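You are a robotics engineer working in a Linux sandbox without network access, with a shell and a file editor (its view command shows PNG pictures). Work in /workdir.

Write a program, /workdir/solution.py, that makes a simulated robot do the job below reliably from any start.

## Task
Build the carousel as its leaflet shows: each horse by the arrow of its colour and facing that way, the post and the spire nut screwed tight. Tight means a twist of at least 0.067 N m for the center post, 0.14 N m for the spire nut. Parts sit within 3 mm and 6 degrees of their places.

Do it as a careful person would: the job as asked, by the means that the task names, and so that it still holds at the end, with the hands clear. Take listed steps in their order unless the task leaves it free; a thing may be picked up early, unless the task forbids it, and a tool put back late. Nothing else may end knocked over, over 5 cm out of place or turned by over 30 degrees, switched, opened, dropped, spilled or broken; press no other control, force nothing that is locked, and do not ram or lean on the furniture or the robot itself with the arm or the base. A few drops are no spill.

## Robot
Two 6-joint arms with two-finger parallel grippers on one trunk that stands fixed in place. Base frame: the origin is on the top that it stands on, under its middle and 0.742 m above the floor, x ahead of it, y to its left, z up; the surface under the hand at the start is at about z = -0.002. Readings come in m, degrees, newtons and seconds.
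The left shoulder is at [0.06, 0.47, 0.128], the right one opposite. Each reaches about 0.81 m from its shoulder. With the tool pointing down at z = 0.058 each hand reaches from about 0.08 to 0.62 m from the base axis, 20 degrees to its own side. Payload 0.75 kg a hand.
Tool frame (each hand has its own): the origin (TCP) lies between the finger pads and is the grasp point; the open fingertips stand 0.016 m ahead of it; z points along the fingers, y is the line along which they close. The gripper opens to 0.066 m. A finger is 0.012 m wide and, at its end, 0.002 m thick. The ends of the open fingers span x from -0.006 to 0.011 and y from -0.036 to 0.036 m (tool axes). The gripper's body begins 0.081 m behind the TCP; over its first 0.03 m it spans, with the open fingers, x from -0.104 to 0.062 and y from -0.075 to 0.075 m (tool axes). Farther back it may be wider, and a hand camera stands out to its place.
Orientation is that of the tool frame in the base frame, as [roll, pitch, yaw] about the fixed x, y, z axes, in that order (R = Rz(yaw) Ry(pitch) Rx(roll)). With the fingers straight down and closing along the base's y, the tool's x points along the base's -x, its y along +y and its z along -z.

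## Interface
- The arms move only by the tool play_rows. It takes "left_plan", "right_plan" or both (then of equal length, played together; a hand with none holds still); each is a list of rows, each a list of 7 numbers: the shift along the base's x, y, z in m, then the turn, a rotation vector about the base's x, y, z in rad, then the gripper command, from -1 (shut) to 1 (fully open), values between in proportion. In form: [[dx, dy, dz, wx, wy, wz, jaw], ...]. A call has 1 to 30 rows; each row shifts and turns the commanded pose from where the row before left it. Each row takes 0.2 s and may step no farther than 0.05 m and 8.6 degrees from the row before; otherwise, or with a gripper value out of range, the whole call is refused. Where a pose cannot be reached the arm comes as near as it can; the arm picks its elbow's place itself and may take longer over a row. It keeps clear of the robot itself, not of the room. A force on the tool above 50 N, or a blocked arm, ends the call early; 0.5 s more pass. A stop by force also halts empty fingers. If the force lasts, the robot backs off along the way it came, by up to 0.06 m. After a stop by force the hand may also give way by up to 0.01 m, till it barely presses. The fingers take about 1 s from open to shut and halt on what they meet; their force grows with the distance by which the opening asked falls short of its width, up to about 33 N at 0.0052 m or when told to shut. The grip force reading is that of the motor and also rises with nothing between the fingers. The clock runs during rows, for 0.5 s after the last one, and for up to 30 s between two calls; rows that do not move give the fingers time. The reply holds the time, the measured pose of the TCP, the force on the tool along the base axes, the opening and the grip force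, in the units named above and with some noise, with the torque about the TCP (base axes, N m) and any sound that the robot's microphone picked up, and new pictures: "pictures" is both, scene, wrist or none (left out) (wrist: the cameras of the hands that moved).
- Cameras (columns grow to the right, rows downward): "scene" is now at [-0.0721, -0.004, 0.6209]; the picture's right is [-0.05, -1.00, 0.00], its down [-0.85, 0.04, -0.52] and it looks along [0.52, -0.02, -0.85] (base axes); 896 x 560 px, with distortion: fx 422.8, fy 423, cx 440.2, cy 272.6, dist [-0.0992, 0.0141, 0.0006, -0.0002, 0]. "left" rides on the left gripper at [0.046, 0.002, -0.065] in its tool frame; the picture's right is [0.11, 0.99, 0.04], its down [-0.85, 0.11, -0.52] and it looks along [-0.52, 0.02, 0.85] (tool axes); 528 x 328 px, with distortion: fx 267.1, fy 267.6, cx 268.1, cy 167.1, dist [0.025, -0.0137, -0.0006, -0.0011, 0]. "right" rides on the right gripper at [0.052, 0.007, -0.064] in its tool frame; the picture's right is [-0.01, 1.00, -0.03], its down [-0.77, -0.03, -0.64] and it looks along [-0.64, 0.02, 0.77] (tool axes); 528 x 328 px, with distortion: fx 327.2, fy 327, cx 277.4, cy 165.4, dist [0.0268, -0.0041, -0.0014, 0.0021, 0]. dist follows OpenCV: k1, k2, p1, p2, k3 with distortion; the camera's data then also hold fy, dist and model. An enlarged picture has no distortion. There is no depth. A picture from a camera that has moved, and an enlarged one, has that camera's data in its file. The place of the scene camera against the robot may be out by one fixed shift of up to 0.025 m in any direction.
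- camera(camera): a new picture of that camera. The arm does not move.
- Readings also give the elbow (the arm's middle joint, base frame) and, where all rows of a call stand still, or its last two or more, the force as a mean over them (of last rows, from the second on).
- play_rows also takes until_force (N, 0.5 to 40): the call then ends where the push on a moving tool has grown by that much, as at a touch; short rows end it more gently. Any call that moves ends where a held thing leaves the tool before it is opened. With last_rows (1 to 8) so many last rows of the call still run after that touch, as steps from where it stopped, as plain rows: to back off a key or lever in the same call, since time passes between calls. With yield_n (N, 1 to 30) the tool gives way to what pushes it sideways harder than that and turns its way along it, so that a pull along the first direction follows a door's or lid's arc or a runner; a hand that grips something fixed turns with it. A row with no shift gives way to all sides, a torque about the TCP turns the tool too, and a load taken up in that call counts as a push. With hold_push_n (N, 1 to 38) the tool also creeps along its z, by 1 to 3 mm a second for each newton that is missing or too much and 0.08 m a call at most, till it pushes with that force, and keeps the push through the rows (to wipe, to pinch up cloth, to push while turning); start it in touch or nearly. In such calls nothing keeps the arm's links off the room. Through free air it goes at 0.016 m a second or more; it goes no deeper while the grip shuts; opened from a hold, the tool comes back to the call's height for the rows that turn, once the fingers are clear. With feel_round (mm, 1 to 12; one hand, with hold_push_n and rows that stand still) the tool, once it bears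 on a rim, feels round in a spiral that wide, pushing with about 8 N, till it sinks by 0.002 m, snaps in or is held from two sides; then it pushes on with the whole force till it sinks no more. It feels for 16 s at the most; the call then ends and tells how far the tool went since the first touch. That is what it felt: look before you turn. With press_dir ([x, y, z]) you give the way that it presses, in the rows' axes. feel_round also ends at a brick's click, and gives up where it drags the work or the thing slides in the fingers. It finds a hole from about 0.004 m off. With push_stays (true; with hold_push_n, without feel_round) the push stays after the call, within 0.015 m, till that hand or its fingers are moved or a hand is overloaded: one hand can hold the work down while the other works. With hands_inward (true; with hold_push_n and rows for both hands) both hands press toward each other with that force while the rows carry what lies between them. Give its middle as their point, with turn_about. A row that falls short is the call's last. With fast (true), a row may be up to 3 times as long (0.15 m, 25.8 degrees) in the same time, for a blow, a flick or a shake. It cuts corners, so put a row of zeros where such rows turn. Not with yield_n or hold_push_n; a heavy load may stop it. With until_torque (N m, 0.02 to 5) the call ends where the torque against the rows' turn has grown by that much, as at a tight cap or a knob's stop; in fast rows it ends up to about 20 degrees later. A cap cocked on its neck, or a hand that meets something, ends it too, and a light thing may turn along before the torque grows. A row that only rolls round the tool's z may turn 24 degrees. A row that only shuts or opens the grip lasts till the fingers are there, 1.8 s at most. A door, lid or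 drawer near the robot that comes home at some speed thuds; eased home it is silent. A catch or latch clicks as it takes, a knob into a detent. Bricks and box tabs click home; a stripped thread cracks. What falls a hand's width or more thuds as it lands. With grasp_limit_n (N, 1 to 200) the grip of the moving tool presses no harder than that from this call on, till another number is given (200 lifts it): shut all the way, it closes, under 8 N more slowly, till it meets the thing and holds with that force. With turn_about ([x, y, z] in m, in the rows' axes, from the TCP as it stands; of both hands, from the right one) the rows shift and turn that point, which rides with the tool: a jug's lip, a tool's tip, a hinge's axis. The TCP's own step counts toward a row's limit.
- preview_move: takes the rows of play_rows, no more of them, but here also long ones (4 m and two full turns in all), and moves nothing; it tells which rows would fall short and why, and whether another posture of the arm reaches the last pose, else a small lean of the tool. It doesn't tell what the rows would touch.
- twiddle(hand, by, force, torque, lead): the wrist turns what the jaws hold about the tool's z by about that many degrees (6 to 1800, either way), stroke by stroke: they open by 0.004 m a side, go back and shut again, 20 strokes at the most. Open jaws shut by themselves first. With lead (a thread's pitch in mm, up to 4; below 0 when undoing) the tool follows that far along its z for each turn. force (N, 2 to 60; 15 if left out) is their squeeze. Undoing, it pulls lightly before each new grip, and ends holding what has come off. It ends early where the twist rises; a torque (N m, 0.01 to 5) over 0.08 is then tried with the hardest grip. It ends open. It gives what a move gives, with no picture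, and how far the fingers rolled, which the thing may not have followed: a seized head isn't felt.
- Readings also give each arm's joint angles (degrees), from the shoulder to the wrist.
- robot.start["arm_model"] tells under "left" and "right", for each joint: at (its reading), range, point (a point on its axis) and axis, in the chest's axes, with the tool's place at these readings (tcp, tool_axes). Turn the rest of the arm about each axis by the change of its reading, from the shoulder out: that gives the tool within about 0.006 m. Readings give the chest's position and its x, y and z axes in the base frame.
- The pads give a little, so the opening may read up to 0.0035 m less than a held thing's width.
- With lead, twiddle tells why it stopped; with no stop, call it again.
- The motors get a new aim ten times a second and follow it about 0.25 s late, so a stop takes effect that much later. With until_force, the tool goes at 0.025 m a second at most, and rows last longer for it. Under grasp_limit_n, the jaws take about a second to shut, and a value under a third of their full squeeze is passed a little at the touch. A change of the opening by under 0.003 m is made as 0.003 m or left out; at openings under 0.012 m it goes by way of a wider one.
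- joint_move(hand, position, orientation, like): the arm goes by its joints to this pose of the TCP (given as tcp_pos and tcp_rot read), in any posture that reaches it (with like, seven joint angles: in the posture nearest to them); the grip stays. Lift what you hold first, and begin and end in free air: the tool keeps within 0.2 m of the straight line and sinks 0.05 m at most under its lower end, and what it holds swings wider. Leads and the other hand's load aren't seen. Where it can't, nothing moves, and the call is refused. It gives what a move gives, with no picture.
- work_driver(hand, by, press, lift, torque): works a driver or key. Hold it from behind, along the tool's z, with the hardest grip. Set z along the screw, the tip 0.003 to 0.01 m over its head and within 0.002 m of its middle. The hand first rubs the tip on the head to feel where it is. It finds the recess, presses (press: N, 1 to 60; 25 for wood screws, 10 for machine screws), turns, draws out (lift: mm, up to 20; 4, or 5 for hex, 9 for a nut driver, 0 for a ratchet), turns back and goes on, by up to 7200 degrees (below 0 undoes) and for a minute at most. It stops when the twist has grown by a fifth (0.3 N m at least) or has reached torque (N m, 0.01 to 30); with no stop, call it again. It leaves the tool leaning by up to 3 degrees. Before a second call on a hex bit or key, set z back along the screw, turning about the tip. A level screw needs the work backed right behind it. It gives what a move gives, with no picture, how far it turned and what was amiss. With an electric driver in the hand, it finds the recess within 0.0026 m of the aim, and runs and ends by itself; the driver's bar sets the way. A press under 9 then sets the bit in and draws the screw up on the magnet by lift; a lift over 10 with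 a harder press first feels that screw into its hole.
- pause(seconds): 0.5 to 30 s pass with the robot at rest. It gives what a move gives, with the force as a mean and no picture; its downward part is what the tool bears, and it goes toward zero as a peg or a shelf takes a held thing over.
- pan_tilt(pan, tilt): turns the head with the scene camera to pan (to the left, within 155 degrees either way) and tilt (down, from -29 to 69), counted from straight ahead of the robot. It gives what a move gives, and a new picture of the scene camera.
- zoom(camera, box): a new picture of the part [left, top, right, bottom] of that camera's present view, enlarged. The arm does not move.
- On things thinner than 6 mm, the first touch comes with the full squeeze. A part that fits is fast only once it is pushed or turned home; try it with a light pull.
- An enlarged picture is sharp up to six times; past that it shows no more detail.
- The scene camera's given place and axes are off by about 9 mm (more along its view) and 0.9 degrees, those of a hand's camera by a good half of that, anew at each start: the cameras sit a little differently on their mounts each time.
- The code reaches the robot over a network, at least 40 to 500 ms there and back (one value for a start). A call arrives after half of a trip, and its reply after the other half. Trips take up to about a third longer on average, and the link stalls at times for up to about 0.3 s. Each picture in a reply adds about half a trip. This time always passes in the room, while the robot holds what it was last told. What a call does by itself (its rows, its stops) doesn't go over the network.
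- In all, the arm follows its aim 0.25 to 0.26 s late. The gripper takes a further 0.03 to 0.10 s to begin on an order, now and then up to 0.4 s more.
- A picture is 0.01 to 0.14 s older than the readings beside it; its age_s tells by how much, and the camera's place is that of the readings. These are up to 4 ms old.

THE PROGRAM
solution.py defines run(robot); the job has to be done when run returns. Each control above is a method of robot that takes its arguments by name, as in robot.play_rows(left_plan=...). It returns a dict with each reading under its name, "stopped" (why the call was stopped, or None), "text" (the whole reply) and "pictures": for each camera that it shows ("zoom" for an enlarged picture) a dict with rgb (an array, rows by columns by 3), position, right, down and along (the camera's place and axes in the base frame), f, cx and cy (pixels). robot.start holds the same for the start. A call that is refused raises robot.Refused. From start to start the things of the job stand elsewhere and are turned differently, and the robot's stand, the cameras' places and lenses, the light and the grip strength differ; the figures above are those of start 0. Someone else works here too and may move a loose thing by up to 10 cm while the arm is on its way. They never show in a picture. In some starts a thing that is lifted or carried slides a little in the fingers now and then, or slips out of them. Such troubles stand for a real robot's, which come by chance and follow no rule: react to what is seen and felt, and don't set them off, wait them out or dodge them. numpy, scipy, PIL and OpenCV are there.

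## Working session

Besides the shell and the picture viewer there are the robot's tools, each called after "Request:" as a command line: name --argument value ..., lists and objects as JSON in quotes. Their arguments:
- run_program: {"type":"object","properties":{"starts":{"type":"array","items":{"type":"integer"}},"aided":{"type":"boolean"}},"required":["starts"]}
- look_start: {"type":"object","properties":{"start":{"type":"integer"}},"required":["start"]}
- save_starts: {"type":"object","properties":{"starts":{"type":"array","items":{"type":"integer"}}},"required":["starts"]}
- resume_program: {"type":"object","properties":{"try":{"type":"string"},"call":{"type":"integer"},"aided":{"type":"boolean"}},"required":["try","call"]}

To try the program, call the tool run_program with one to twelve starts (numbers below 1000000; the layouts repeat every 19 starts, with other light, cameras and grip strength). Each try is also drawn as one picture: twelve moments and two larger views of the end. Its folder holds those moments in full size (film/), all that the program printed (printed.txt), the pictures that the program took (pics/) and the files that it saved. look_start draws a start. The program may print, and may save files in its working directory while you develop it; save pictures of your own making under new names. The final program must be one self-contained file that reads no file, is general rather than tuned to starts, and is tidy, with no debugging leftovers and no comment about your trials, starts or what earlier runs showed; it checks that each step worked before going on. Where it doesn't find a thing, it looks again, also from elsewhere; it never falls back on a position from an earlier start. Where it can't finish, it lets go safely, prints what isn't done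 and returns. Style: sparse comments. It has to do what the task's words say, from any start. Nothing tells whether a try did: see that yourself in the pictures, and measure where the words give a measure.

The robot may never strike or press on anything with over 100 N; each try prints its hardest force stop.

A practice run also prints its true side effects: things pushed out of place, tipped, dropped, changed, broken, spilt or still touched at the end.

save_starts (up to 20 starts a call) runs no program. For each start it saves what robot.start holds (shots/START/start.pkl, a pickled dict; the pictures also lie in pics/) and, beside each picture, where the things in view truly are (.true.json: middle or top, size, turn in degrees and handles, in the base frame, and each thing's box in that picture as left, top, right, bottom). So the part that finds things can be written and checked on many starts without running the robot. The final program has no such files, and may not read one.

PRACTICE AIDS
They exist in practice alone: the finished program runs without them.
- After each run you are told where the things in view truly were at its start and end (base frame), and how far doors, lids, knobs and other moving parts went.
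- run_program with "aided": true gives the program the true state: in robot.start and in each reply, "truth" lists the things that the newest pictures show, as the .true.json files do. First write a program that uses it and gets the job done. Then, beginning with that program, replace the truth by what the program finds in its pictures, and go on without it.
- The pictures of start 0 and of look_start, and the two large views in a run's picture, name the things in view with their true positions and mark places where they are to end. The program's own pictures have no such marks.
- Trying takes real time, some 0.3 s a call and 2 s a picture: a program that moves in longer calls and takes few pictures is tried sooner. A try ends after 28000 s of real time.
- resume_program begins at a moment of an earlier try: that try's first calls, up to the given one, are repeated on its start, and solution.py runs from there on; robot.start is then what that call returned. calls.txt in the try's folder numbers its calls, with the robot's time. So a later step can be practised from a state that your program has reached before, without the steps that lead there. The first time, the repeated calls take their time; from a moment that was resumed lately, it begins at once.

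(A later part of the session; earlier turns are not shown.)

```bash
cd /workdir && cat src/g_room.py src/h_kit.py src/i_bench.py
```

```text
# ---------------------------------------------------------------- keeping clear

def box(low, high):
    return pose(p=np.add(low, high) / 2), np.subtract(high, low) / 2, False


def can(radius, low, high):
    return pose(p=(0, 0, (low + high) / 2)), np.array([radius, radius, (high - low) / 2]), True


def rod(a, b, radius):
    return pose(rot(swing(Z, b - a)), (a + b) / 2), np.array([radius, radius, norm(b - a) / 2]), True


def stood(hull, T, mm):
    """The solids of a hull that is given in millimetres, at a pose."""
    return [(T @ pose(A[:3, :3], A[:3, 3] * mm), half * mm, is_round) for A, half, is_round in hull]


def balls_of(solids):
    """Balls (x, y, z, radius) that about cover the outside of some solids."""
    balls = []
    for T, half, is_round in solids:
        r = half.min()
        xs, ys, zs = (np.linspace(r - h, h - r, int(np.ceil((h - r) / max(.6 * r, 4 * MM) - .2)) + 1) for h in half)
        if is_round:
            turns = np.linspace(0, 2 * np.pi, min(3 * len(xs) - 2, 24), endpoint=False)
            points = [xs[-1] * heading(a) + z * Z for a in turns for z in zs]
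        else:
            points = list(itertools.product(xs, ys, zs))
        balls += [[*p, r] for p in apply(T, points)]
    return np.array(balls)


class Solids:
    """Boxes and cylinders on a table."""

    def __init__(self, solids, floor=-1.):
        self.axes = np.stack([T[:3, :3].T for T, _, _ in solids], -1)
        self.origin = np.stack([T[:3, 3] @ T[:3, :3] for T, _, _ in solids], -1)[:, None]
        self.half = np.stack([half for _, half, _ in solids], -1)[:, None]
        self.round = np.array([is_round for _, _, is_round in solids])
        self.floor = floor

    def distances(self, P, which=slice(None)):
        x, y, z = np.abs(P @ self.axes[..., which] - self.origin[..., which])
        is_round = self.round[which]
        d = np.array([np.where(is_round, np.sqrt(x * x + y * y), x), np.where(is_round, 0, y), z]) - self.half[..., which]
        return np.sqrt(np.sum(np.maximum(d, 0) ** 2, 0)) + np.minimum(d.max(0), 0)

    def gap(self, P, radii, enough=.06):
        middle = P.mean(0)
        near = self.distances(middle[None])[0] < (norm(P - middle) + radii).max() + enough
        d = self.distances(P, near).min(1, initial=1.)
        return min((np.minimum(d, P[:, 2] - self.floor) - radii).min(), enough)

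    def block(self, P, eye):
        """Which points have a solid on their line of sight, short of the camera's own housing."""
        start = P @ self.axes - self.origin
        along = unit(eye - P) @ self.axes + 1e-9
        sides = np.array([(-self.half - start) / along, (self.half - start) / along])
        enter, leave = sides.min(0), sides.max(0)
        a, b = np.sum(along[:2] ** 2, 0), np.sum(along[:2] * start[:2], 0)
        spread = b * b - a * (np.sum(start[:2] ** 2, 0) - self.half[0] ** 2)
        chord = np.where(self.round, np.sign(spread) * np.sqrt(np.abs(spread)) / a, np.inf)
        enter = np.maximum(np.maximum(enter.max(0), -b / a - chord), MM)
        leave = np.minimum(np.minimum(leave.min(0), -b / a + chord), norm(eye - P)[:, None] - .025)
        return np.any(enter < leave, 1)


def finger_balls():
    balls = []
    for z in (15, 11, 7, 2, -4, -11, -19, -28, -39, -52, -68):
        wide, r = np.interp(z, [-55, 16], [30, 6]), np.interp(z, [-55, 16], [13.5, 1])
        balls += [(x, r, z, r) for x in np.linspace(r - wide, wide - r, 4)]
    return np.array(balls) * MM


FINGER = finger_balls()
HAND = [box((-26, -77, -110), (22, 77, -79)), box((-114, -26, -160), (-56, 26, -96)),
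        box((-60, -30, -170), (30, 30, -108)), box((20, -9, -94), (68, 15, -68))]
HAND_BALLS = balls_of(stood(HAND, np.eye(4), MM)) + [0, 0, 0, 3 * MM]
NECK = np.array([(-.055, 0, .35), (-.1, 0, .6)])
MAST = [can(.065, 0, .05), rod(.01 * X, NECK[0], .03)]
HEAD = [rod(*NECK, .03), box((-.17, -.07, .55), (-.03, .07, .68))]


def pedestal(arm):
    return stood([can(75, -130, 20), box((-200, -105, -130), (105, 105, -118)), box((-200, -60, -130), (0, 60, -60))],
                 pose(p=arm.kin.shoulder), MM)


class Space:
    """The room that one arm has, with its fingers at some opening and perhaps a load (balls in the tool frame)."""

    def __init__(self, arm, solids, opening, load=None):
        self.arm, self.solids = arm, solids
        finger = FINGER + [0, opening / 2, 0, 0]
        self.balls = np.vstack([HAND_BALLS, finger, finger * [1, -1, 1, 1]] + ([] if load is None else [load]))

    def gaps(self, q):
        """The gap at the fingertips, and that at all the rest."""
        tips = self.balls[:, 2] > -12 * MM
        P = apply(self.arm.kin.fk(q), self.balls[tips, :3])
        return self.solids.gap(P, self.balls[tips, 3], .01), self.gap(q, ~tips)

    def gap(self, q, which=slice(None)):
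        shoulder = self.arm.kin.shoulder
        elbow, wrist, T = self.arm.kin.chain(q)
        P, radii = apply(T, self.balls[which, :3]), self.balls[which, 3]
        links = np.array(between(shoulder, elbow, 6)[1:] + between(elbow, wrist, 7))
        gap = min(self.solids.gap(P, radii), self.solids.gap(links, .048))
        if norm(P - shoulder).min() < .3:
            gap = min(gap, Solids(pedestal(self.arm) + [rod(shoulder, elbow, .045)]).gap(P, radii))
        return min(gap, .1 * max(80 * DEG - q[4], 165 * DEG - abs(q[5])))  # the hand's bracket by the forearm

    def passes(self, a, b, margin):
        """Whether the straight way in joint space is free. Its ends may be nearer to things than the margin."""
        length = np.abs(b - a) @ [.5, .5, .4, .25, .25, .12] + 1e-6
        first, last = self.gap(a), self.gap(b)
        s = 0.
        while s < length:
            gap = self.gap(a + (b - a) * s / length)
            if gap < min(margin, first - 2 * MM + .04 * s, last - 2 * MM + .04 * (length - s)):
                return False
            s += max(gap, 8 * MM)
        return True

    def route(self, a, b, margin):
        """Corners of a free way from a to b, or None."""
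        if self.passes(a, b, margin):
            return [b]
        random = np.random.default_rng(0)
        spread = np.array([.25, .3, .3, .2, .3, .3])
        low, high = self.arm.kin.limits.T + [[12 * DEG], [-12 * DEG]]
        low[[2, 4]] = 35 * DEG, 25 * DEG
        nodes, free = [a, b], {(0, 1): False}
        for wide in (.4, .8, 1.5):
            for t in np.tile([0, 0, .25, .5, .75, 1, 1], 4):
                q = np.clip(a + (b - a) * t + wide * (spread * random.normal(size=6) - [0, .4, 0, 0, 0, 0]), low, high)
                if self.gap(q) > margin:
                    nodes.append(q)
            lengths = norm((np.array(nodes)[:, None] - nodes) * [1, 1, .8, .4, .4, .3]) + .15
            while True:
                for (i, j), ok in free.items():
                    lengths[i, j] = lengths[j, i] = lengths[i, j] * ok
                before = dijkstra(lengths, indices=1, return_predecessors=True)[1]
                if before[0] < 0:
                    break
                way = [0]
                while way[-1] != 1:
                    way.append(before[way[-1]])
                for leg in map(tuple, map(sorted, zip(way, way[1:]))):
                    if leg not in free:
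                        free[leg] = self.passes(nodes[leg[0]], nodes[leg[1]], margin)
                    if not free[leg]:
                        break
                else:
                    return [nodes[i] for i in way[1:]]
        return None


# ---------------------------------------------------------------- the kit

COLOURS = ["black", "pink", "green", "white", "blue", "yellow"]
HORSES = [colour + " horse" for colour in ("green", "pink", "black", "yellow", "blue", "white")]
THINGS = ["base", "disc", "canopy", "rack", *HORSES, "holder", "post", "drum", "collar", "nut"]
ARROW = [(60, -16), (66, -16), (66, 4), (70, 4), (63, 18), (56, 4), (60, 4)]
SLOT = [(49.65, -5.3), (54.2, -5.3), (54.2, 5.3), (49.65, 5.3)]
MARKS = [placed(Outline(c, 2.5), pose(rz(i * 60 * DEG))) for i in range(6) for c in (ARROW, SLOT)]
PLATFORM = Shape(Lathe([(75.35, -11), (75.35, 0), (0, 0)]), *MARKS)
ARROWS = Shape(*MARKS)
PLINTH = Lathe([(0, -59), (78, -59), (78, -16), (0, -16)], 8., (), rough=1.5)
POST = Shape(Lathe([(0, 0), (8.1, 0), (8.1, 30), (8.1, 102), (6.3, 104), (3, 104), (3, 161), (2.8, 161.1), (2.8, 171),
                    (2, 172.3), (0, 172.3)], 1.5, (1, 5, 9)))
DRUM = Shape(Lathe([(0, 0), (8.8, 0), (19.4, 0), (19.4, 103), (8.8, 103), (0, 103)],
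                   lines=[(19.5, z) for z in (5.2, 11.2, 91.8, 97.8)], rough=.2))
DISC = Shape(Lathe([(0, 0), (77.4, 0), (77.4, 16.1), (11.2, 16.1), (11.2, 33.8), (3.6, 33.8), (0, 33.8)], 1.5, rough=.2))
CANOPY = Shape(Lathe([(0, 0), (72.3, 0), (12, 31.9), (12, 44), (3.6, 44), (0, 44)], 1.5, rough=.2))
COLLAR = Shape(Lathe([(0, 0), (4.5, 0), (13.7, 0), (14.2, 1.2), (14.2, 11.1), (13.7, 12.3), (4.5, 12.3), (0, 12.3)],
                     1.2, (1, 2, 5, 6), rough=.2))
NUT = Shape(Lathe([(0, 0), (3.4, 0), (11.7, 0), (11.7, 11.4), (6.4, 15), (9.7, 21), (9.5, 23.6), (3.8, 29), (1, 37.3),
                   (0, 37.3)], 1., (1, 2, 3, 6), rough=.25))
HORSE = Shape(
    Block((-4.9, -1.9, -10), (4.9, 1.9, 1), 1.), Block((-7.9, -4.9, 0), (7.9, 4.9, 3), 1.),
    Lathe([(0, 3), (2, 3), (2, 39), (2, 52), (2, 86.8), (0, 86.8)], 1.5, ()),
    limb((-6, 45.4), (4.6, 45.2), (6.8, 6.8), rings=(1, 2), rough=.4),
    limb((-6, 45.5), (-17.7, 46.3), (6.1, 5.2, 3.8, 1.5)), limb((4.6, 45.3), (15.3, 45.5), (6.1, 5.9, 4.8, 1.8)),
    limb((10.5, 48.5), (16.5, 63), (4.3, 2.6)), limb((18.3, 62.3), (24.8, 55.5), (2.6, 1.8)),
    limb((6, 50.7), (15, 65.7), (.5, 1.7, 1.7, .8)), limb((-16, 48.7), (-21, 48.8), (1.3, 1.4)),
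    limb((-21.3, 49), (-23.2, 35.5), (1.3, 1.8, .7)),
    *[limb(a, b, radii, y) for y in (-3.8, 3.8) for a, b, radii in (
        ((10, 42.5), (18.5, 39), (2.6, 2)), ((18, 39), (16.4, 28.8), (1.6, 1.1)),
        ((-11.5, 43.5), (-13, 34.5), (2.8, 2)), ((-13, 34.5), (-19 - y / 2, 25), (1.6, 1.1)))])
COAT = np.array([(x, y, 46) for x in (-15, -12, -9, 8, 11, 14) for y in (-3.5, 0, 3.5)] + [(14, 0, 53), (21, 0, 59)])
TIP = Lathe([(0, 135), (3, 135), (3, 161), (2.8, 161.1), (2.8, 171), (2, 172.3), (0, 172.3)], .6, (5,))
RACK = Shape(Block((-138.5, -30.8, 0), (138.5, 30.8, 18.3), 4., .5))
HOLDER = Shape(Block((-30.7, -30.7, 0), (30.7, 30.7, 30.8), 2., .5))
SLANT = pose(ry(29 * DEG))
LEAFLET = Shape(placed(Block((0, -212, 0), (2, 212, 300)), SLANT))


class Grip:
    """A part is gripped across a width, with the fingertips at a height and a way past its axis."""

    def __init__(self, width, tips, past):
        self.width, self.tips, self.past = width, tips, past

    @property
    def opening(self):
        return self.width * Shape.mm + 12 * MM

    def fills(self, gap):
        return abs(gap + MM - self.width * Shape.mm) < 2 * MM + .07 * gap

    def is_empty(self, gap):
        return gap < self.width * Shape.mm / 3


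class Kind:
    """A kind of thing. It can rest on the table in some poses, and looks the same after a share of a turn, or any (0).

    All grips but the first are spares for a fallen part."""

    def __init__(self, shape, hull, tints, symmetry=0., rests=(pose(),), grips=(), weight=.1):
        self.shape, self.hull, self.tints, self.rests, self.weight = shape, hull, tints.split(), rests, weight
        self.symmetry, self.is_round = symmetry, not symmetry
        self.grips = [Grip(*grip) for grip in grips]
        self.top = max(T[2, 3] + half[2] for T, half, _ in hull)


def lying(turn, height):
    return pose(rot(turn * DEG), height * Z)


KINDS = {
    "base": Kind(PLATFORM, [can(81, -59, -11), can(76, -11, 0), can(4, 0, 12),
                            rod(70 * heading(-30 * DEG) - 30 * Z, 98 * heading(-30 * DEG) - 30 * Z, 16)],
                 "wood red", 1 / 6, [pose(p=59 * Z)]),
    "leaflet": Kind(LEAFLET, stood([box((0, -225, 0), (54, 225, 300)), box((-10, -240, 40), (54, 240, 330))], SLANT, 1),
                    "cream", 1),
    "rack": Kind(RACK, [box((-139, -31, 0), (139, 31, 18.3))], "wood", 1 / 2),
    "holder": Kind(HOLDER, [box((-31, -31, 0), (31, 31, 31))], "wood", 1 / 4),
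    "post": Kind(POST, [can(8.2, 0, 104), can(3.2, 104, 173)], "brass", 0, [pose(), lying(90 * Y, 8.1)],
                 [(16.2, 87, 10), (16.2, 50, 10), (16.2, 15, 10)], 1.5),
    "horse": Kind(HORSE, [box((-25, -7, 27), (21, 7, 53)), box((10, -4, 53), (27, 4, 67)), can(2.2, 3, 87),
                          box((-8, -5, -10), (8, 5, 3))], "brass red", 1, [lying(88 * X, 5), lying(-88 * X, 5)],
                  [(4, 70, 9), (4, 7.5, 3)]),
    "drum": Kind(DRUM, [can(19.6, 0, 103)], "cream brass", 0, [pose(), lying(90 * Y, 19.4)], [(38.8, 86, 9)], .5),
    "disc": Kind(DISC, [can(77.5, 0, 16), can(11.3, 16, 34)], "cream", grips=[(22.4, 19.5, 9)], weight=.8),
    "canopy": Kind(CANOPY, [can(72.5 - 7.5 * i, max(4 * i - 3, 0), 4 * i + 1) for i in range(8)] + [can(12, 29, 44)],
                   "red pink cream", grips=[(23.5, 35, 6)], weight=.5),
    "collar": Kind(COLLAR, [can(14.3, 0, 12.3)], "teal", 0, [pose(), lying(90 * Y, 14.2)], [(28, 2.5, 5)]),
    "nut": Kind(NUT, [can(11.8, 0, 12), can(9.7, 12, 27), can(3, 27, 37.3)], "brass", 0, [lying(99 * Y, 11.7), pose()],
                [(23.2, 2.5, 5)], .3)}


class Grasp:
    """A tool pose T in the frame of a part, whose axis crosses the tool's at the pinch. Going back clears the part.

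    Under a lying part's axis the fingertips have only so many millimetres of room."""

    def __init__(self, kind, azimuth, lean, roll, spare=0, room=np.inf):
        grip = self.grip = kind.grips[spare]
        steep = lean < 55 * DEG
        past = grip.past if steep else min(grip.past, 3.5 + grip.width / 8)
        past = np.clip((room - 1.5 - 6 * abs(np.cos(lean))) / (np.sin(lean) + 1e-6), 0, past)
        rise = max(past * np.cos(lean), past * np.sin(lean) / 3) + 6 * np.sin(lean)
        self.pinch = (16 - past) * MM * Z
        self.T = leaning((grip.tips * Shape.mm + rise * MM) * Z, azimuth, lean, roll) @ pose(p=-self.pinch)
        self.back = pose(p=-np.clip(steep * (kind.top - grip.tips) * Shape.mm / np.cos(lean) + .02, .045, .12) * Z)


class Thing:
    """Something on the table. Its pose follows the hand or the other thing that carries it."""

    def __init__(self, name):
        self.name, self.kind = name, KINDS[name.split()[-1]]
        self.carrier, self.local = None, np.eye(4)
        self.found, self.sought, self.last = False, False, None
        self.sunk = 0.  # how far it must be lifted to come free
        self.headed = []  # where it may have ended up after it was taken

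    @property
    def T(self):
        return self.carrier.T @ self.local if self.carrier else self.local

    @T.setter
    def T(self, T):
        self.local = inv(self.carrier.T) @ T if self.carrier else T

    def pass_to(self, carrier, sunk=0.):
        T = self.T
        self.carrier, self.sunk = carrier, sunk
        self.T = T

    def lose(self):
        self.pass_to(None)
        self.found, self.sought, self.last = False, False, self.T

    def solids(self, T=None):
        return stood(self.kind.hull, self.T if T is None else T, Shape.mm)

    def belief(self, shift, lift, tilt, yaw):
        """How firmly its pose is known. A round thing's turn about its own axis stays as it is."""
        H = stiffness([shift, shift, lift], [tilt, tilt, yaw])
        H[3:, 3:] += 1e8 * self.kind.is_round * np.outer(self.T[:3, 2], self.T[:3, 2])
        return H

    def points(self):
        """Points that span it."""
        return np.vstack([apply(A, np.vstack([np.diag(half), -np.diag(half)])) for A, half, _ in self.solids()])


class Place:
    """Where a part rests on a holder, or on the table. The part comes free that many millimetres higher up.

    Its fit gets close at the height of entry. The marks are a shape, in the holder's frame, that shows the place."""

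    def __init__(self, holder, local, free=0, entry=None, marks=None, marked=()):
        self.holder, self.local = holder, local
        self.free, self.entry = free * Shape.mm, (free if entry is None else entry) * Shape.mm
        self.marks, self.marked = marks or holder and holder.kind.shape, [holder, *marked]

    @property
    def T(self):
        return self.holder.T @ pose(self.local[:3, :3], self.local[:3, 3] * Shape.mm) if self.holder else self.local

    def holds(self, part, slack=2.5 * MM):
        miss = offset(self.T, part.T)
        turn = norm(swing(self.T[:3, 2], part.T[:3, 2]) if part.kind.is_round else miss[3:])
        return part.carrier is self.holder and norm(miss[:2]) < 2.5 * MM and abs(miss[2]) < slack and turn < 5 * DEG


STACK = {"drum": 0, "disc": 91.4, "canopy": 108.2, "collar": 152.3, "nut": 164.3}
ROD_TOP = 172.3


# ---------------------------------------------------------------- the robot among the things

def aimed(eye, at, roll=0):
    """The pose of a camera that looks at a point."""
    along = unit(at - eye)
    right = unit(np.cross(along, Z))
    return pose(np.column_stack([right, np.cross(along, right), along]) @ rz(roll), eye)


def leaning(p, azimuth, lean, roll=0):
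    """A tool pose with the wrist leaning toward an azimuth. Without roll, the camera is on that side too."""
    return pose(rz(azimuth) @ ry(np.pi + lean) @ rz(np.pi + roll), p)


class Bench:
    def __init__(self, robot):
        self.robot = robot
        self.arms = [Arm(robot, side) for side in ("left", "right")]
        for arm, other in zip(self.arms, self.arms[::-1]):
            arm.camera, arm.other = Camera(robot, arm.side, arm), other
        self.scene = Camera(robot, "scene")
        self.things = {name: Thing(name) for name in THINGS}
        self.leaflet = Thing("leaflet")
        self.arrows = dict(zip(COLOURS, range(6)))
        self.table, self.outline, self.fences = -.004, None, []
        self.calibrated = False
        self.failures, self.random = 0, np.random.default_rng(5)

    def whim(self, *size):
        """Random extra prices, so that a step that failed is tried in another way."""
        return .6 * self.failures * self.random.random(size)

    def standing(self, without=()):
        return [t for t in [*self.things.values(), self.leaflet] if t.found and t not in without and t.carrier not in self.arms]

    def slot(self, index, turn=0):
        return Place(self.things["base"], pose(rz(index * 60 * DEG)) @ pose(rz(np.pi / 2 + turn), 51.93 * X), 10)

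    def home(self, part, short=0):
        """A part's place on the carousel, or so many millimetres short of it."""
        base, post = self.things["base"], self.things["post"]
        if part is post:
            return Place(base, pose(p=short * Z), 12 - short)
        if part.name not in STACK:
            return self.slot(self.arrows[part.name.split()[0]])
        if part.name == "drum":
            return Place(base, pose(), ROD_TOP, 104, POST, [post])
        below, height = self.things[list(STACK)[list(STACK).index(part.name) - 1]], STACK[part.name] + short
        at = pose(p=[*below.local[:2, 3] / Shape.mm, STACK[below.name]])
        marks = Shape(TIP, *[placed(piece, at) for piece in below.kind.shape.pieces])
        return Place(base, pose(p=height * Z), ROD_TOP - height, None, marks, [post, below])

    def seats(self, part):
        """The free slots or holes that take a part."""
        seats, rack, holder = [], self.things["rack"], self.things["holder"]
        if part.name == "post":
            seats = [Place(holder, pose(p=6 * Z), 25)]
        elif part.name.endswith("horse"):
            for i, turn in itertools.product(range(6), (0, np.pi)):
                seats += [Place(rack, pose(rz(np.pi / 2 + turn), (46.1 * (i - 2.5), 0, 18.3)), 10), self.slot(i, turn)]
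        taken = [t.T[:3, 3] for t in self.standing() if t.kind is part.kind]
        return [s for s in seats if s.holder.found and all(norm(s.T[:3, 3] - p) > .012 for p in taken)]

    def inland(self, P):
        """How far points lie inside the table's outline."""
        inward = unit(np.roll(self.outline, -1, 0) - self.outline)[:, ::-1] * [-1, 1]
        return np.min(P[..., :2] @ inward.T - np.sum(self.outline * inward, 1), -1)

    def limbs(self, arm, q=None):
        elbow, wrist, T = arm.kin.chain(arm.q if q is None else q)
        y = arm.gap / 2 / MM
        fingers = [box((-x, min(s * y, s * (y + t)), low), (x, max(s * y, s * (y + t)), high)) for s in (-1, 1)
                   for x, t, low, high in ((9, 5, 6, 17), (13, 9, -6, 6), (20, 16, -28, -6), (30, 27, -81, -28))]
        body = [(A, half + 3, False) for A, half, _ in HAND]
        return stood(body + fingers, T, MM) + [rod(arm.kin.shoulder, elbow, .05), rod(elbow, wrist, .045),
                                               rod(wrist - .04 * T[:3, 2], wrist + .04 * T[:3, 2], .04),
                                               rod(elbow - .05 * Z, elbow + .05 * Z, .05)]

    def clutter(self, without=()):
        return MAST + [s for t in self.standing(without) for s in t.solids()]

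    def space(self, arm, without=(), alone=False, besides=()):
        solids = self.clutter(without) + HEAD + self.fences + pedestal(arm.other) + list(besides)
        if not alone:
            solids += self.limbs(arm.other) + (arm.other.load.solids() if arm.other.load else [])
        load = balls_of(arm.load.solids(inv(arm.T) @ arm.load.T)) if arm.load else None
        return Space(arm, Solids(solids, self.table + .09 * (not self.calibrated)), arm.gap, load)

    def travel(self, arm, q, margin=.025):
        """Go to some joint angles round everything, if need be after getting the other arm out of the way."""
        for part in (1, 1, .4):
            space = self.space(arm)
            if space.gap(q) >= min(margin * part, self.space(arm, alone=True).gap(q)):
                corners = space.route(arm.q, q, margin * part)
                if corners:
                    return arm.sweep(corners)
            if norm(q - self.rest(arm)) > .1:
                self.park(arm.other)
        raise Mishap(f"the {arm.side} arm has no free way")

    def rest(self, arm):
        return arm.kin.ik(leaning(arm.kin.shoulder * [1, 1.05, 1] + [.23, 0, .2], np.pi, 20 * DEG))

    def parked(self, arm):
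        return norm(arm.q - self.rest(arm)) < .15

    def park(self, arm):
        if not self.parked(arm):
            self.travel(arm, self.rest(arm))

    def masks(self, arm, q, P):
        """How much of some points an arm would hide from the head."""
        return Solids(self.limbs(arm, q)).block(P, self.scene.T[:3, 3]).mean()

    def screen(self, without=()):
        """A test for points that the arms or the things hide in a view."""
        solids = Solids(self.clutter(without) + [s for arm in self.arms for s in self.limbs(arm) + pedestal(arm)]
                        + [s for arm in self.arms if arm.load and arm.load not in without for s in arm.load.solids()])
        return lambda P, view: solids.block(P, view.eye)

    def arrow_costs(self, view, T):
        """How unlike each colour each arrow looks beside the wood, with the platform in pose T."""
        tints, screen, costs = tints_of(view), self.screen([self.things["base"]]), np.zeros((6, 6))
        spots = np.array([[(x, y, 0) for y in np.arange(-13, 2, .5)] for x in (63, 69.5)]) * Shape.mm
        for i in range(6):
            P = apply(T @ pose(rz(i * 60 * DEG)), spots)
            P = P[:, ~screen(P[0], view) & ~screen(P[1], view) & view.inside(view.project(P)).all(0)]
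            if P.shape[1] > 8:
                arrow, wood = np.median(view.sample(view.project(P), tints), 1)
                costs[i] = [np.log1p(unlikeness(arrow - wood + TINTS["wood"], colour)) for colour in COLOURS]
        return costs

    def track_base(self, low, high):
        """Follow the base, which may have crept and turned by between so many degrees. Returns the angle, if seen."""
        base = self.things["base"]
        T, belief, screen = base.T, base.belief(3 * MM, .01 * MM, 1e-4, .5), self.screen([base])
        view = self.scene.shot(T[:3, 3], .095)
        still, other = (seek(ARROWS, T, view, belief, 5 * MM, MM, spin(T, T[:3, 3], turns * DEG), screen, 2)
                        for turns in (np.arange(-2, 3), np.arange(low, high)))
        fit = other if other.share > still.share + .15 else still
        trace("  spun", other, float(still.share), offset(T, fit.T)[5] / DEG)
        if fit.share > .55 and fit.support > 20:
            base.T = fit.T
            return offset(T, base.T)[5]
        return None

    def vantage(self, arm, points, rises, distances, cost=None, without=(), besides=()):
        """Joint angles from which the hand's camera sees the points, clear of everything and of some more solids."""
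        points = np.reshape(points, (-1, 3))
        at, unmount, options = points.mean(0), inv(arm.mount), []
        for azimuth, (i, rise), (k, far), roll in itertools.product(
                np.arange(0, 360, 15) * DEG, enumerate(rises), enumerate(distances), np.arange(90, 271, 45) * DEG):
            way = heading(azimuth) * np.cos(rise * DEG) + Z * np.sin(rise * DEG)
            q = arm.solve(aimed(at + far * way, at, roll) @ unmount, 8 * DEG)
            if q is not None and abs(q[3]) < 100 * DEG:
                price = .3 * (i + k) + .2 * norm(q[[3, 5]]) + self.whim() + (cost(way) if cost else 0)
                options.append((price, q, at + far * way))
        space = self.space(arm, besides=besides)
        screens = Solids(self.clutter(without) + self.limbs(arm.other) + list(besides))
        best = None
        for price, q, eye in sorted(options, key=lambda o: o[0]):
            if best and price > best[0]:
                break
            price += 4 * screens.block(points, eye).mean()
            if (not best or price < best[0]) and space.gap(q) > .025:
                best = price, q
```

```bash
cd /workdir && cat src/j_calib.py src/k_survey.py
```

```text
# ---------------------------------------------------------------- calibration on the platform's marks

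def slopes(f, x):
    r = f(x)
    return r, np.array([(f(x + 1e-6 * e) - r) / 1e-6 for e in np.eye(len(x))]).T


class Calibration:
    """Finds the arms' errors, the base's place and the kit's size from hand pictures of the platform."""
    SPREAD = np.r_[.03, .03, .006, .1, .04, np.tile(np.r_[[.006] * 3, [.01] * 3, [2 * DEG] * 3, [4 * DEG] * 3,
                                                          [.1 * DEG] * 2, [.4 * DEG] * 4], 2)]

    def __init__(self, bench):
        self.bench, self.base = bench, bench.things["base"]
        self.guess = pose(rz(yaw_of(self.base.T)), self.base.T[:3, 3])
        self.x = np.zeros(41)
        self.x[4] = Shape.mm / MM - 1
        self.info = np.diag(self.SPREAD ** -2.)
        self.sightings, self.colours = [], np.zeros((6, 6))
        self.adopt()

    def columns(self, arm):
        return np.r_[0:5, np.arange(18) + 5 + 18 * self.bench.arms.index(arm)]

    def place(self, x):
        return nudged(self.guess, np.r_[x[:3], 0, 0, x[3]])

    def misfit(self, arm, read, seen):
        """How far a sighting lies from the base's place, and how that changes with the unknowns."""
        weight = arm.kin.weight(read)

        def miss(x):
            camera = arm.kin.fk(read + x[11:17] + x[17:] * weight) @ nudged(arm.bracket, x[5:11])
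            return offset(self.place(x), camera @ pose(seen[:3, :3], seen[:3, 3] * (1 + x[4])))

        J = np.zeros((6, 41))
        r, J[:, self.columns(arm)] = slopes(miss, self.x[self.columns(arm)])
        return r, J

    def sighting(self, camera, T):
        seen = inv(camera) @ T
        return pose(seen[:3, :3], seen[:3, 3] * MM / Shape.mm)

    def weights(self, camera, spread):
        lever = np.eye(6)
        lever[:3, 3:] = np.cross(np.eye(3), self.base.T[:3, 3] - camera[:3, 3]).T
        return np.linalg.inv(spread + lever @ np.linalg.inv(stiffness(.25 * MM, .06 * DEG)) @ lever.T)

    def adopt(self):
        for arm in self.bench.arms:
            arm.errors = self.x[self.columns(arm)[5:]].reshape(3, 6)
        self.base.T, Shape.mm = self.place(self.x), MM * (1 + self.x[4])

    def solve(self):
        """Returns how ill each sighting fits."""
        for _ in range(4):
            self.info, strains = np.diag(self.SPREAD ** -2.), []
            g = self.info @ self.x
            for arm, read, seen, W in self.sightings:
                r, J = self.misfit(arm, read, seen)
                strains.append(r @ W @ r)
                W = W / np.sqrt(1 + strains[-1] / 30)
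                self.info, g = self.info + J.T @ W @ J, g + J.T @ W @ r
            self.x = self.x - np.linalg.solve(self.info, g)
        self.adopt()
        return strains

    def viewpoints(self, arm, count=60):
        random, space, middle = np.random.default_rng(1), self.bench.space(arm, alone=True), self.base.T[:3, 3]
        found = []
        for _ in range(6000):
            azimuth, roll, rise, far = random.uniform([-np.pi, -np.pi, .6, .2], [np.pi, np.pi, 1.5, .42])
            camera = aimed(middle + far * (heading(azimuth) * np.cos(rise) + Z * np.sin(rise)), middle, roll)
            q = arm.solve(camera @ inv(arm.mount), 10 * DEG)
            if q is not None and abs(q[3]) < 70 * DEG and space.gap(q) > .055:
                J = self.misfit(arm, q, self.sighting(camera, self.base.T))[1]
                found.append((q, J.T @ self.weights(camera, np.linalg.inv(stiffness(.2 * MM, .15 * DEG))) @ J))
                if len(found) == count:
                    break
        return found

    def watch(self, arm):
        """Take one picture of the platform and learn from it."""
        camera, T = arm.camera.T, self.base.T
        J = self.misfit(arm, arm.read, self.sighting(camera, T))[1]
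        spread = np.sqrt(np.diag(J @ np.linalg.solve(self.info, J.T)))
        shift, turn = spread[:3].max() + MM, spread[3:].max() + .01
        view = arm.camera.shot(T[:3, 3], .08 + 2.5 * shift)
        ray = unit(T[:3, 3] - view.eye)
        variants = [nudged(T, np.r_[min(a * shift, .02) * ray, b * turn * ray]) for a in (-1, 0, 1) for b in (-1, 0, 1)]
        fit = seek(PLATFORM, T, view, stiffness(3 * shift, 3 * turn), 2.5 * shift, min(2 * MM, shift / 2), variants,
                   self.bench.screen([self.base]))
        trace("cal", arm.side, fit, shift * 1000, offset(T, fit.T) * 1000)
        if fit.share > .7 and fit.support > 120:
            self.colours += self.bench.arrow_costs(view, fit.T)
            self.sightings.append((arm, arm.read, self.sighting(camera, fit.T), self.weights(camera, fit.spread)))
            while max(strains := self.solve()) > 60:
                trace("outlier", np.array(strains).round())
                self.sightings.pop(int(np.argmax(strains)))

    def run(self, arm, count=9):
        choices = self.viewpoints(arm)
        for _ in range(min(2 * count, len(choices))):
            gains = [np.linalg.slogdet(self.info + H)[1] - .5 * norm(q - arm.q) for q, H in choices]
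            self.bench.travel(arm, choices.pop(int(np.argmax(gains)))[0], .05)
            self.watch(arm)
            if sum(sighting[0] is arm for sighting in self.sightings) == count:
                trace("strains", int(sum(self.solve())), arm.errors[1] / DEG)
                return
        raise Mishap(f"the {arm.side} hand's camera doesn't find the platform")


# ---------------------------------------------------------------- finding the things

def filling(shape, points, count=40):
    """Points spread through a shape, and its outermost points."""
    random = np.random.default_rng(2)
    P = random.uniform(points.min(0), points.max(0), (40000, 3))
    P = P[shape.depth(np.eye(4), P) > 0]
    ways = random.normal(size=(60, 3)) / P.std(0)
    return P[:count], P[np.unique(np.argmax(P @ ways.T, 0))]


def surround(px, margin):
    """For each set of pixels, a ring round it."""
    ways = np.array([heading(a)[:2] for a in np.arange(0, 360, 30) * DEG])
    ring = np.take_along_axis(px, np.argmax(px @ ways.T, 1)[..., None], 1) + margin * ways
    return np.hstack([ring, (ring + np.roll(ring, 1, 1)) / 2])


class Overview:
    """A wide picture, in which colours suggest where a thing may be."""

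    def __init__(self, bench, camera):
        self.bench, self.camera, self.view = bench, camera, camera.shot()
        self.px = np.stack(np.meshgrid(*[np.arange(1, n, 3.) for n in self.view.size]), -1)
        self.ground = self.view.on_level(self.px, bench.table)
        self.near = norm(self.ground[..., :2] - [.2, 0]) < .85
        tints = tints_of(self.view)
        middle = self.bare() & (norm((self.ground[..., :2] - [.27, 0]) * [2, 1]) < .4)
        seen = self.view.sample(self.px, tints)[middle if middle.sum() > 200 else self.near]
        self.cloth = np.median(seen, 0)
        self.cloth = np.median(seen[np.argsort(norm(seen - self.cloth))[:len(seen) // 2]], 0)
        self.tints = tints - self.cloth
        self.light, self.chroma = self.tints[..., 2], norm(self.tints[..., :2])
        detail = cv2.GaussianBlur(np.abs(self.light - cv2.GaussianBlur(self.light, (0, 0), 2)), (0, 0), 1)
        self.odd = np.clip(np.maximum(self.chroma, detail) / .07 - 1, 0, 1)

    def bare(self):
        """Where neither the robot nor a known thing is in the way."""
        screen, rays = self.bench.screen(), self.ground - self.view.eye
        return ~np.array([screen(P, self.view) for P in self.view.eye + rays / np.maximum(norm(rays)[..., None] / 1.2, 1)])

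    def table(self):
        tints = self.view.sample(self.px, cv2.GaussianBlur(self.tints, (0, 0), 2))
        labels = ndimage.label(ndimage.binary_opening(self.near & (norm(tints * [1, 1, .14]) < .1), iterations=2))[0]
        sizes = np.bincount(labels.ravel())
        return self.ground[(labels > 0) & (sizes[labels] > .1 * sizes[1:].max())]

    def likeness(self, tints):
        """How much each pixel stands out from the table, in one of some colours."""
        like = np.minimum(2 * np.exp(-.5 * np.min([unlikeness(self.tints, name) for name in tints], 0)), 1)
        return ndimage.grey_closing(self.odd * (.4 + .6 * like), 7)

    def masked(self, image, mask):
        mask = cv2.resize(ndimage.binary_erosion(mask).astype(np.float32), self.view.size)
        return np.dstack([image * mask, mask]).astype(np.float32)

    def leaflet(self):
        """The pose in which a board of about the leaflet's size covers most print and least else, after its score."""
        ink = (ndimage.grey_closing(self.light, 5) - self.light > .07) & (ndimage.minimum_filter(self.chroma, 5) > .1)
        page = ndimage.maximum_filter(ndimage.grey_closing(ink, 45), 13) * self.likeness(["cream"])
        gains = self.masked(page ** 3 - .33, self.bare())
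        board = apply(SLANT, [(0, 424 * (.618 * i % 1 - .5), i / 2) for i in range(600)]) * MM

        def place(x, y, turn):
            return pose(rz(np.arctan2(y, x) + turn), (x, y, self.bench.table))

        def loss(tried):
            P = np.array([apply(place(*at), board * size) for *at, size in tried.T])
            faces = np.array([[.113 * size ** 2 * (place(*at) @ SLANT)[:3, 0]] for *at, size in tried.T])
            areas = np.maximum(np.sum((P - self.view.eye) * faces, 2), 0) / norm(P - self.view.eye) ** 3
            return -np.mean(self.view.sample(self.view.project(P), gains)[..., 0] * areas, 1)

        best = differential_evolution(loss, [(-.3, .8), (-.45, .45), (-1.2, 1.2), (.95, 1.05)], maxiter=80, popsize=120,
                                      tol=.002, seed=0, polish=False, updating="deferred", vectorized=True)
        return -best.fun, place(*best.x[:3])

    def suggest(self, thing, shape, tints, level):
        """Poses on a level, and their middles, that put a shape where the picture has its colours; the best first."""
        bench = self.bench
        maps = self.masked(self.likeness(tints), (self.bare() | (level > bench.table)) & (bench.inland(self.ground) > 0))
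        px = np.argwhere(cv2.GaussianBlur(maps[..., 0], (0, 0), 2) > .2)[:, ::-1]
        px = np.random.default_rng(3).permutation(px)[:3000]
        inner, outer = filling(shape, apply(inv(thing.T), thing.points()))
        finds = []
        for k, rest in enumerate(thing.kind.rests if len(px) else []):
            rest = pose(rest[:3, :3], rest[:3, 3] * Shape.mm + level * Z)
            middle = apply(rest, inner.mean(0))
            at = self.view.on_level(px, middle[2])
            share = thing.kind.symmetry if tilt_of(rest) < .1 else 1
            for T in spin(shifted(rest, -middle), 0 * Z, np.arange(0, 360 * share + 1, 9) * DEG):
                a, b = (self.view.project(at[:, None] + apply(T, P)) for P in (inner, outer))
                a, b = (self.view.sample(px, maps).mean(1) for px in (np.hstack([a, surround(b, -2)]), surround(b, 5)))
                score = a[:, 0] / (a[:, 1] + .35) - .6 * b[:, 0] / (b[:, 1] + .35) - .07 * k
                score[bench.inland(at) < 0] = 0
                score[(level > bench.table) & (norm((at - bench.things["base"].T[:3, 3])[:, :2]) > .08)] = 0
                finds += [(score[i], shifted(T, at[i]), at[i]) for i in np.argsort(-score)[:500] if score[i] > .15]
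        finds.sort(key=lambda f: -f[0])
        apart = max(1.5 * norm(inner.std(0)[:2]), .015)
        solids = Solids(bench.clutter([bench.leaflet]) + [s for arm in bench.arms for s in pedestal(arm)])
        while finds:
            score, T, middle = finds.pop(0)
            if solids.distances(apply(T, outer)).min() > -.012:
                trace("  suggest", thing.name, float(score), middle * 1000)
                yield T, middle
                finds = [f for f in finds if norm(f[2] - middle) > apart or abs(f[1][2, :3] - T[2, :3]).max() > .1]


class Survey:
    def __init__(self, bench):
        self.bench, self.base = bench, bench.things["base"]
        self.before, self.leaflet_score = None, 0.

    def fence(self, overview):
        """There may be walls, so the hands stay over the table and the robot's own feet."""
        def outline(P):
            return cv2.approxPolyDP(cv2.convexHull(P[:, :2].astype(np.float32)), .015, True)[:, 0].astype(float)

        bench, table = self.bench, overview.table()
        own = [c + .19 * heading(a) for a in np.arange(8) * np.pi / 4
               for arm in bench.arms for c in (arm.kin.shoulder - .1 * X, arm.kin.shoulder + .18 * X)]
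        bench.outline, corners = outline(table), outline(np.vstack([table, own]))
        bench.fences = [s for a, b in zip(corners, np.roll(corners, -1, 0)) for s in stood(
            [box((0, -.2, -.1), (norm(b - a), 0, 1))], pose(rz(np.arctan2(*(b - a)[::-1])), [*a, 0]), 1)]

    def built(self, thing):
        """A thing's shape and colours, with the round parts that are on it if it is the base."""
        if thing is not self.base:
            return thing.kind.shape, thing.kind.tints + thing.name.split()[:-1]
        parts = [t for t in self.bench.standing() if t.carrier is thing and t.kind.is_round]
        pieces = [placed(p, pose(t.local[:3, :3], t.local[:3, 3] / Shape.mm)) for t in parts for p in t.kind.shape.pieces]
        return Shape(PLINTH, *PLATFORM.pieces, *pieces), [name for t in [thing] + parts for name in t.kind.tints]

    def match(self, thing, view, reach, variants=None, lift=1.5 * MM):
        """Fit a thing near its present pose, to within reach."""
        screen = self.bench.screen([t for t in self.bench.things.values() if thing in (t, t.carrier)])
        shape, grain = self.built(thing)[0], MM * (1 + (np.ptp(thing.points(), axis=0)[:2].max() > .1))
        tilt = min(10 * lift, .02)
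        loose = stiffness([reach, reach, lift], [tilt, tilt, 3 if variants else .1])
        thing.T = seek(shape, thing.T, view, loose, reach, grain, variants, screen).T
        fit = Fit(shape, thing.T, [view], thing.belief(3 * MM, lift / 2, tilt / 2, .03), 2 * grain, screen)
        trace("  match", thing.name, fit, fit.T[:3, 3] * 1000, "yaw %.0f" % (yaw_of(fit.T) / DEG))
        thing.T = fit.T
        return fit

    def play(self, thing):
        """How far a thing's height may be off. What stands on the table is level with it."""
        return 1.5 * MM if thing.carrier or tilt_of(thing.T) > .1 else .02 * MM

    def face_arrows(self, view):
        """The platform's outline repeats six times round; the arrows' colours tell how the base is turned."""
        costs, places = self.bench.arrow_costs(view, self.base.T), np.array([self.bench.arrows[c] for c in COLOURS])
        turn = np.argmin([costs[(places + k) % 6, range(6)].sum() + 2 * (k > 0) for k in range(6)])
        trace('  arrows', costs.argmin(1), costs.min(1), turn)
        self.base.T = self.base.T @ pose(rz(turn * 60 * DEG))

    def on_level(self, thing, overview, level, tries):
        """The first good fit of a thing that rests on a level, if there is one."""
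        shape, tints = self.built(thing)
        for T, middle in itertools.islice(overview.suggest(thing, shape, tints, level), tries):
            thing.T = T
            radius = norm(thing.points() - middle).max()
            share = thing.kind.symmetry if tilt_of(T) < .1 else 1
            variants = spin(T, middle, np.arange(-np.pi * share, np.pi * share, (2 * MM + .03 * radius) / radius))
            view, lift = overview.camera.shot(middle, 1.1 * radius + .015), self.play(thing)
            if not self.bench.calibrated:
                lift = .05 if thing is self.base else .008
                if thing is self.base:
                    variants = [shifted(V, k * (middle - view.eye)) for V in variants for k in np.linspace(-.12, .12, 9)]
            fit = self.match(thing, view, .012 + .15 * radius, variants, lift)
            if fit.share > .5 and fit.support > (100 if thing is self.base else 45):
                return fit
        return None

    def toppled(self, part, overview):
        """A good fit of a part that has toppled about its foot below where it was lost, if there is one."""
        below = part.last[:3, 3] - np.outer(np.arange(-.012, .5, MM), Z)
        landed = (Solids(self.bench.clutter()).distances(below).min(1) < 0) | (below[:, 2] < self.bench.table)
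        foot = below[landed.argmax()] + 6 * MM * Z
        if not overview.camera.covers(foot, 30):
            return None
        T, steps = pose(part.last[:3, :3], foot), np.arange(-96, 97, 6) * DEG
        tips = [np.array([a, b, 0]) for a in steps for b in steps if np.hypot(a, b) < 100 * DEG]
        variants = [turned(V, tip, foot) for V in spin(T, foot, [0] if part.kind.is_round else [-.4, 0, .4]) for tip in tips]
        view = overview.camera.shot(foot + .02 * Z, part.kind.top * Shape.mm + .02)
        fit = seek(part.kind.shape, T, view, stiffness([.03, .03, 3 * MM], 3), .025, MM, variants, self.bench.screen(), 8)
        trace("  toppled", part.name, fit, fit.T[:3, 3] * 1000, foot * 1000, tilt_of(fit.T) / DEG)
        return fit if fit.share > .45 and fit.support > 60 else None

    def in_seats(self, parts, seats, overview):
        """Look for lost parts of one kind in some seats. Horses are told apart by the colours of their bodies."""
        probe, finds, views = parts[0], [], {}
        for seat in seats:
            probe.T = seat.T
            key = tuple(seat.T[:3, 3].round(3))
            views[key] = view = views.get(key) or overview.camera.shot(probe.points(), .012)
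            fit = self.match(probe, view, 4 * MM)
            if fit.share > .45 and fit.support > 40:
                coat = view.sample(view.project(apply(fit.T, COAT * Shape.mm)), tints_of(view)) - overview.cloth
                finds.append((fit.share, key, seat, fit.T, coat))
        finds = list({f[1]: f for f in sorted(finds, key=lambda f: f[0])}.values())
        costs = [[(np.log1p(unlikeness(coat, p.name.split()[0])).mean() if p.name in HORSES else 0) - 5 * share
                  for share, *_, coat in finds] for p in parts]
        for i, k in zip(*linear_sum_assignment(np.reshape(costs, (len(parts), -1)))):
            seat, parts[i].T, parts[i].found = finds[k][2], finds[k][3], True
            parts[i].pass_to(seat.holder, seat.free)
            trace("  seated", parts[i].name, np.median(finds[k][4], 0), np.array(costs)[:, k] - costs[i][k])

    def search(self, overview, names, tries=4):
        """Look for those of some things that are lost. Returns the names of those that still are."""
        bench = self.bench
        for thing in map(bench.things.get, names):
            for holder in ("rack", "holder", "base") if bench.calibrated else ():
                seats = bench.seats(thing) + [seat for seat in thing.headed if thing.name not in HORSES]
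                if not thing.found:
                    self.in_seats([t for t in bench.things.values() if t.kind is thing.kind and not t.found],
                                  [seat for seat in seats if seat.holder.name == holder], overview)
            levels = [] if thing.found else [bench.table] + [self.base.T[2, 3]] * bool(thing.headed)
            fits = [self.on_level(thing, overview, level, tries) for level in levels]
            if levels and thing.last is not None and thing.kind.grips and not any(fits):
                fits = [self.toppled(thing, overview)]
            if any(fits):
                best = max(filter(None, fits), key=lambda fit: fit.merit)
                thing.T, thing.found = best.T, True
                if thing is self.base:
                    self.face_arrows(best.sights[0].view)
        return [name for name in names if not bench.things[name].found]

    def turn_head(self, pan, tilt):
        self.bench.scene.lens = View(self.bench.robot.pan_tilt(pan=pan, tilt=tilt)["pictures"]["scene"])

    def find_leaflet(self, overview):
        leaflet, known = self.bench.leaflet, self.bench.leaflet.found
        leaflet.found = False
        score, T = overview.leaflet()
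        trace("leaflet %.3f" % score, T[:2, 3] * 1000, yaw_of(T) / DEG)
        if score > max(.7 * self.leaflet_score, .015):
            leaflet.T, self.leaflet_score, known = T, score, True
        leaflet.found = known

    def first(self):
        """Find the big things roughly, and leave the head turned so that it sees them."""
        bench, post = self.bench, self.bench.things["post"]
        ahead = bench.robot.start["head pan, tilt"]
        for turn in (ahead, (0, 48), (0, 69), (60, 69), (-60, 69)):
            if self.leaflet_score < .035:
                self.turn_head(*turn)
                self.find_leaflet(Overview(bench, bench.scene))
        for turn in (ahead, (0, 60), (-25, 58), (25, 58), (0, 69)):
            self.turn_head(*turn)
            for thing in bench.things.values():
                thing.found = False
            overview = Overview(bench, bench.scene)
            self.fence(overview)
            if self.search(overview, ["base"]):
                continue
            eye, at = overview.view.eye, self.base.T[:3, 3]
            scale = (eye[2] - bench.table) / (eye[2] - at[2] + 59 * Shape.mm)
            self.base.T, Shape.mm = shifted(self.base.T, (scale - 1) * (at - eye)), Shape.mm * scale
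            if len(self.search(overview, ["disc", "canopy", "rack", "holder"])) < 2 and bench.seats(post):
                post.T, post.found = bench.seats(post)[0].T, True
                return
        raise Mishap("the kit isn't in sight")

    def register(self, rough):
        """Put the head's camera right by the platform, which it saw in a rough pose and the hands have measured."""
        scene = self.bench.scene
        view = scene.shot(self.base.T[:3, 3], .13)
        variants = [shifted(self.base.T, k * (self.base.T[:3, 3] - view.eye)) for k in (-.04, -.02, 0, .02, .04)]
        fit = seek(PLATFORM, self.base.T, view, stiffness(.03, .03), .05, 2 * MM, variants, self.bench.screen([self.base]))
        trace("scene", fit, mmdeg(offset(self.base.T, fit.T)), Shape.mm * 1000, 600 * norm(swing(*unit([rough[:3, 3] - view.eye, fit.T[:3, 3] - view.eye]))))
        if fit.share < .6 or norm(swing(*unit([rough[:3, 3] - view.eye, fit.T[:3, 3] - view.eye]))) > .002:
            raise Mishap("the head and the hands don't agree on the platform")
        scene.fix = inv(scene.lens.told) @ self.base.T @ inv(fit.T) @ view.T
        self.bench.table, self.bench.calibrated = self.base.T[2, 3] - 59 * Shape.mm, True
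        for thing in self.bench.things.values():
            thing.found = thing is self.base
        self.bench.leaflet.T = scene.T @ inv(view.T) @ self.bench.leaflet.T

    def recheck(self, thing):
        """Whether a thing is still where it was. What the hands measured stays, unless it has plainly shifted."""
        tracked = thing is self.base and self.bench.track_base(-30, 30) is not None
        T, view = thing.T, self.bench.scene.shot(thing.points(), .015)
        fit = self.match(thing, view, 5 * MM if thing.carrier else 10 * MM, None, self.play(thing))
        seen, miss = fit.count > (120 if thing.name in HORSES else 60), offset(T, fit.T)
        if not seen or thing.carrier or fit.share < .5 or (norm(miss[:3]) < 3 * MM and norm(miss[3:]) < 3 * DEG):
            thing.T = T
        if thing is self.base and fit.share > .5:
            self.face_arrows(view)
        return tracked or not seen or fit.share > (.36 if thing.carrier is self.base else .42 if thing.carrier else .5)

    def covered(self, thing):
        """Whether later parts hide and hold a part of the carousel."""
        stack = [self.bench.things[name] for name in STACK]
        above = stack[stack.index(thing) + 1 if thing in stack else 1:]
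        return thing.carrier is self.base and any(t.carrier is self.base for t in above)

    def look_closer(self, lost):
        """Search with the hands' cameras, first where the things were last."""
        bench = self.bench
        spots = [t.last[:3, 3] for t in lost if t.last is not None]
        spots += [np.array([x, y, 0]) for x in (.4, .18) for y in (0, .3, -.3)]
        for spot in spots:
            for arm in sorted(bench.arms, key=lambda a: norm(a.kin.shoulder - spot)):
                if not arm.load and not all(t.found for t in lost):
                    q = bench.vantage(arm, [*spot[:2], bench.table + .03], (80, 60, 45), (.33, .39))
                    if q is not None:
                        arm.grip(Arm.OPEN)
                        bench.travel(arm, q, .04)
                        self.search(Overview(bench, arm.camera), THINGS, 3)
                        bench.park(arm)
        for thing in lost:
            thing.sought = True

    def refresh(self, needed, doubted=()):
        """With the arms drawn back, see what has changed, and find it again."""
        bench = self.bench
        for arm in bench.arms:
            bench.park(arm)
        overview = Overview(bench, bench.scene)
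        if self.before is None:
            self.fence(overview)
            self.find_leaflet(overview)
        else:
            changed = (norm(cv2.GaussianBlur(overview.tints - self.before, (0, 0), 1)) > .2).astype(np.float32)
            for thing in bench.standing():
                P = apply(thing.T, np.vstack(filling(thing.kind.shape, apply(inv(thing.T), thing.points()))))
                share = overview.view.sample(overview.view.project(P), changed).mean()
                if thing is bench.leaflet:
                    if share > .1:
                        self.find_leaflet(overview)
                elif (share > .05 or thing in doubted) and (thing.carrier or thing).found and not self.covered(thing):
                    if not self.recheck(thing):
                        thing.lose()
        self.before = overview.tints
        self.search(overview, THINGS)
        self.look_closer([t for t in bench.things.values() if not t.found and (t in needed or not t.sought)])
        for thing in needed:
            if not thing.found:
                raise Mishap(f"the {thing.name} isn't to be found")
```

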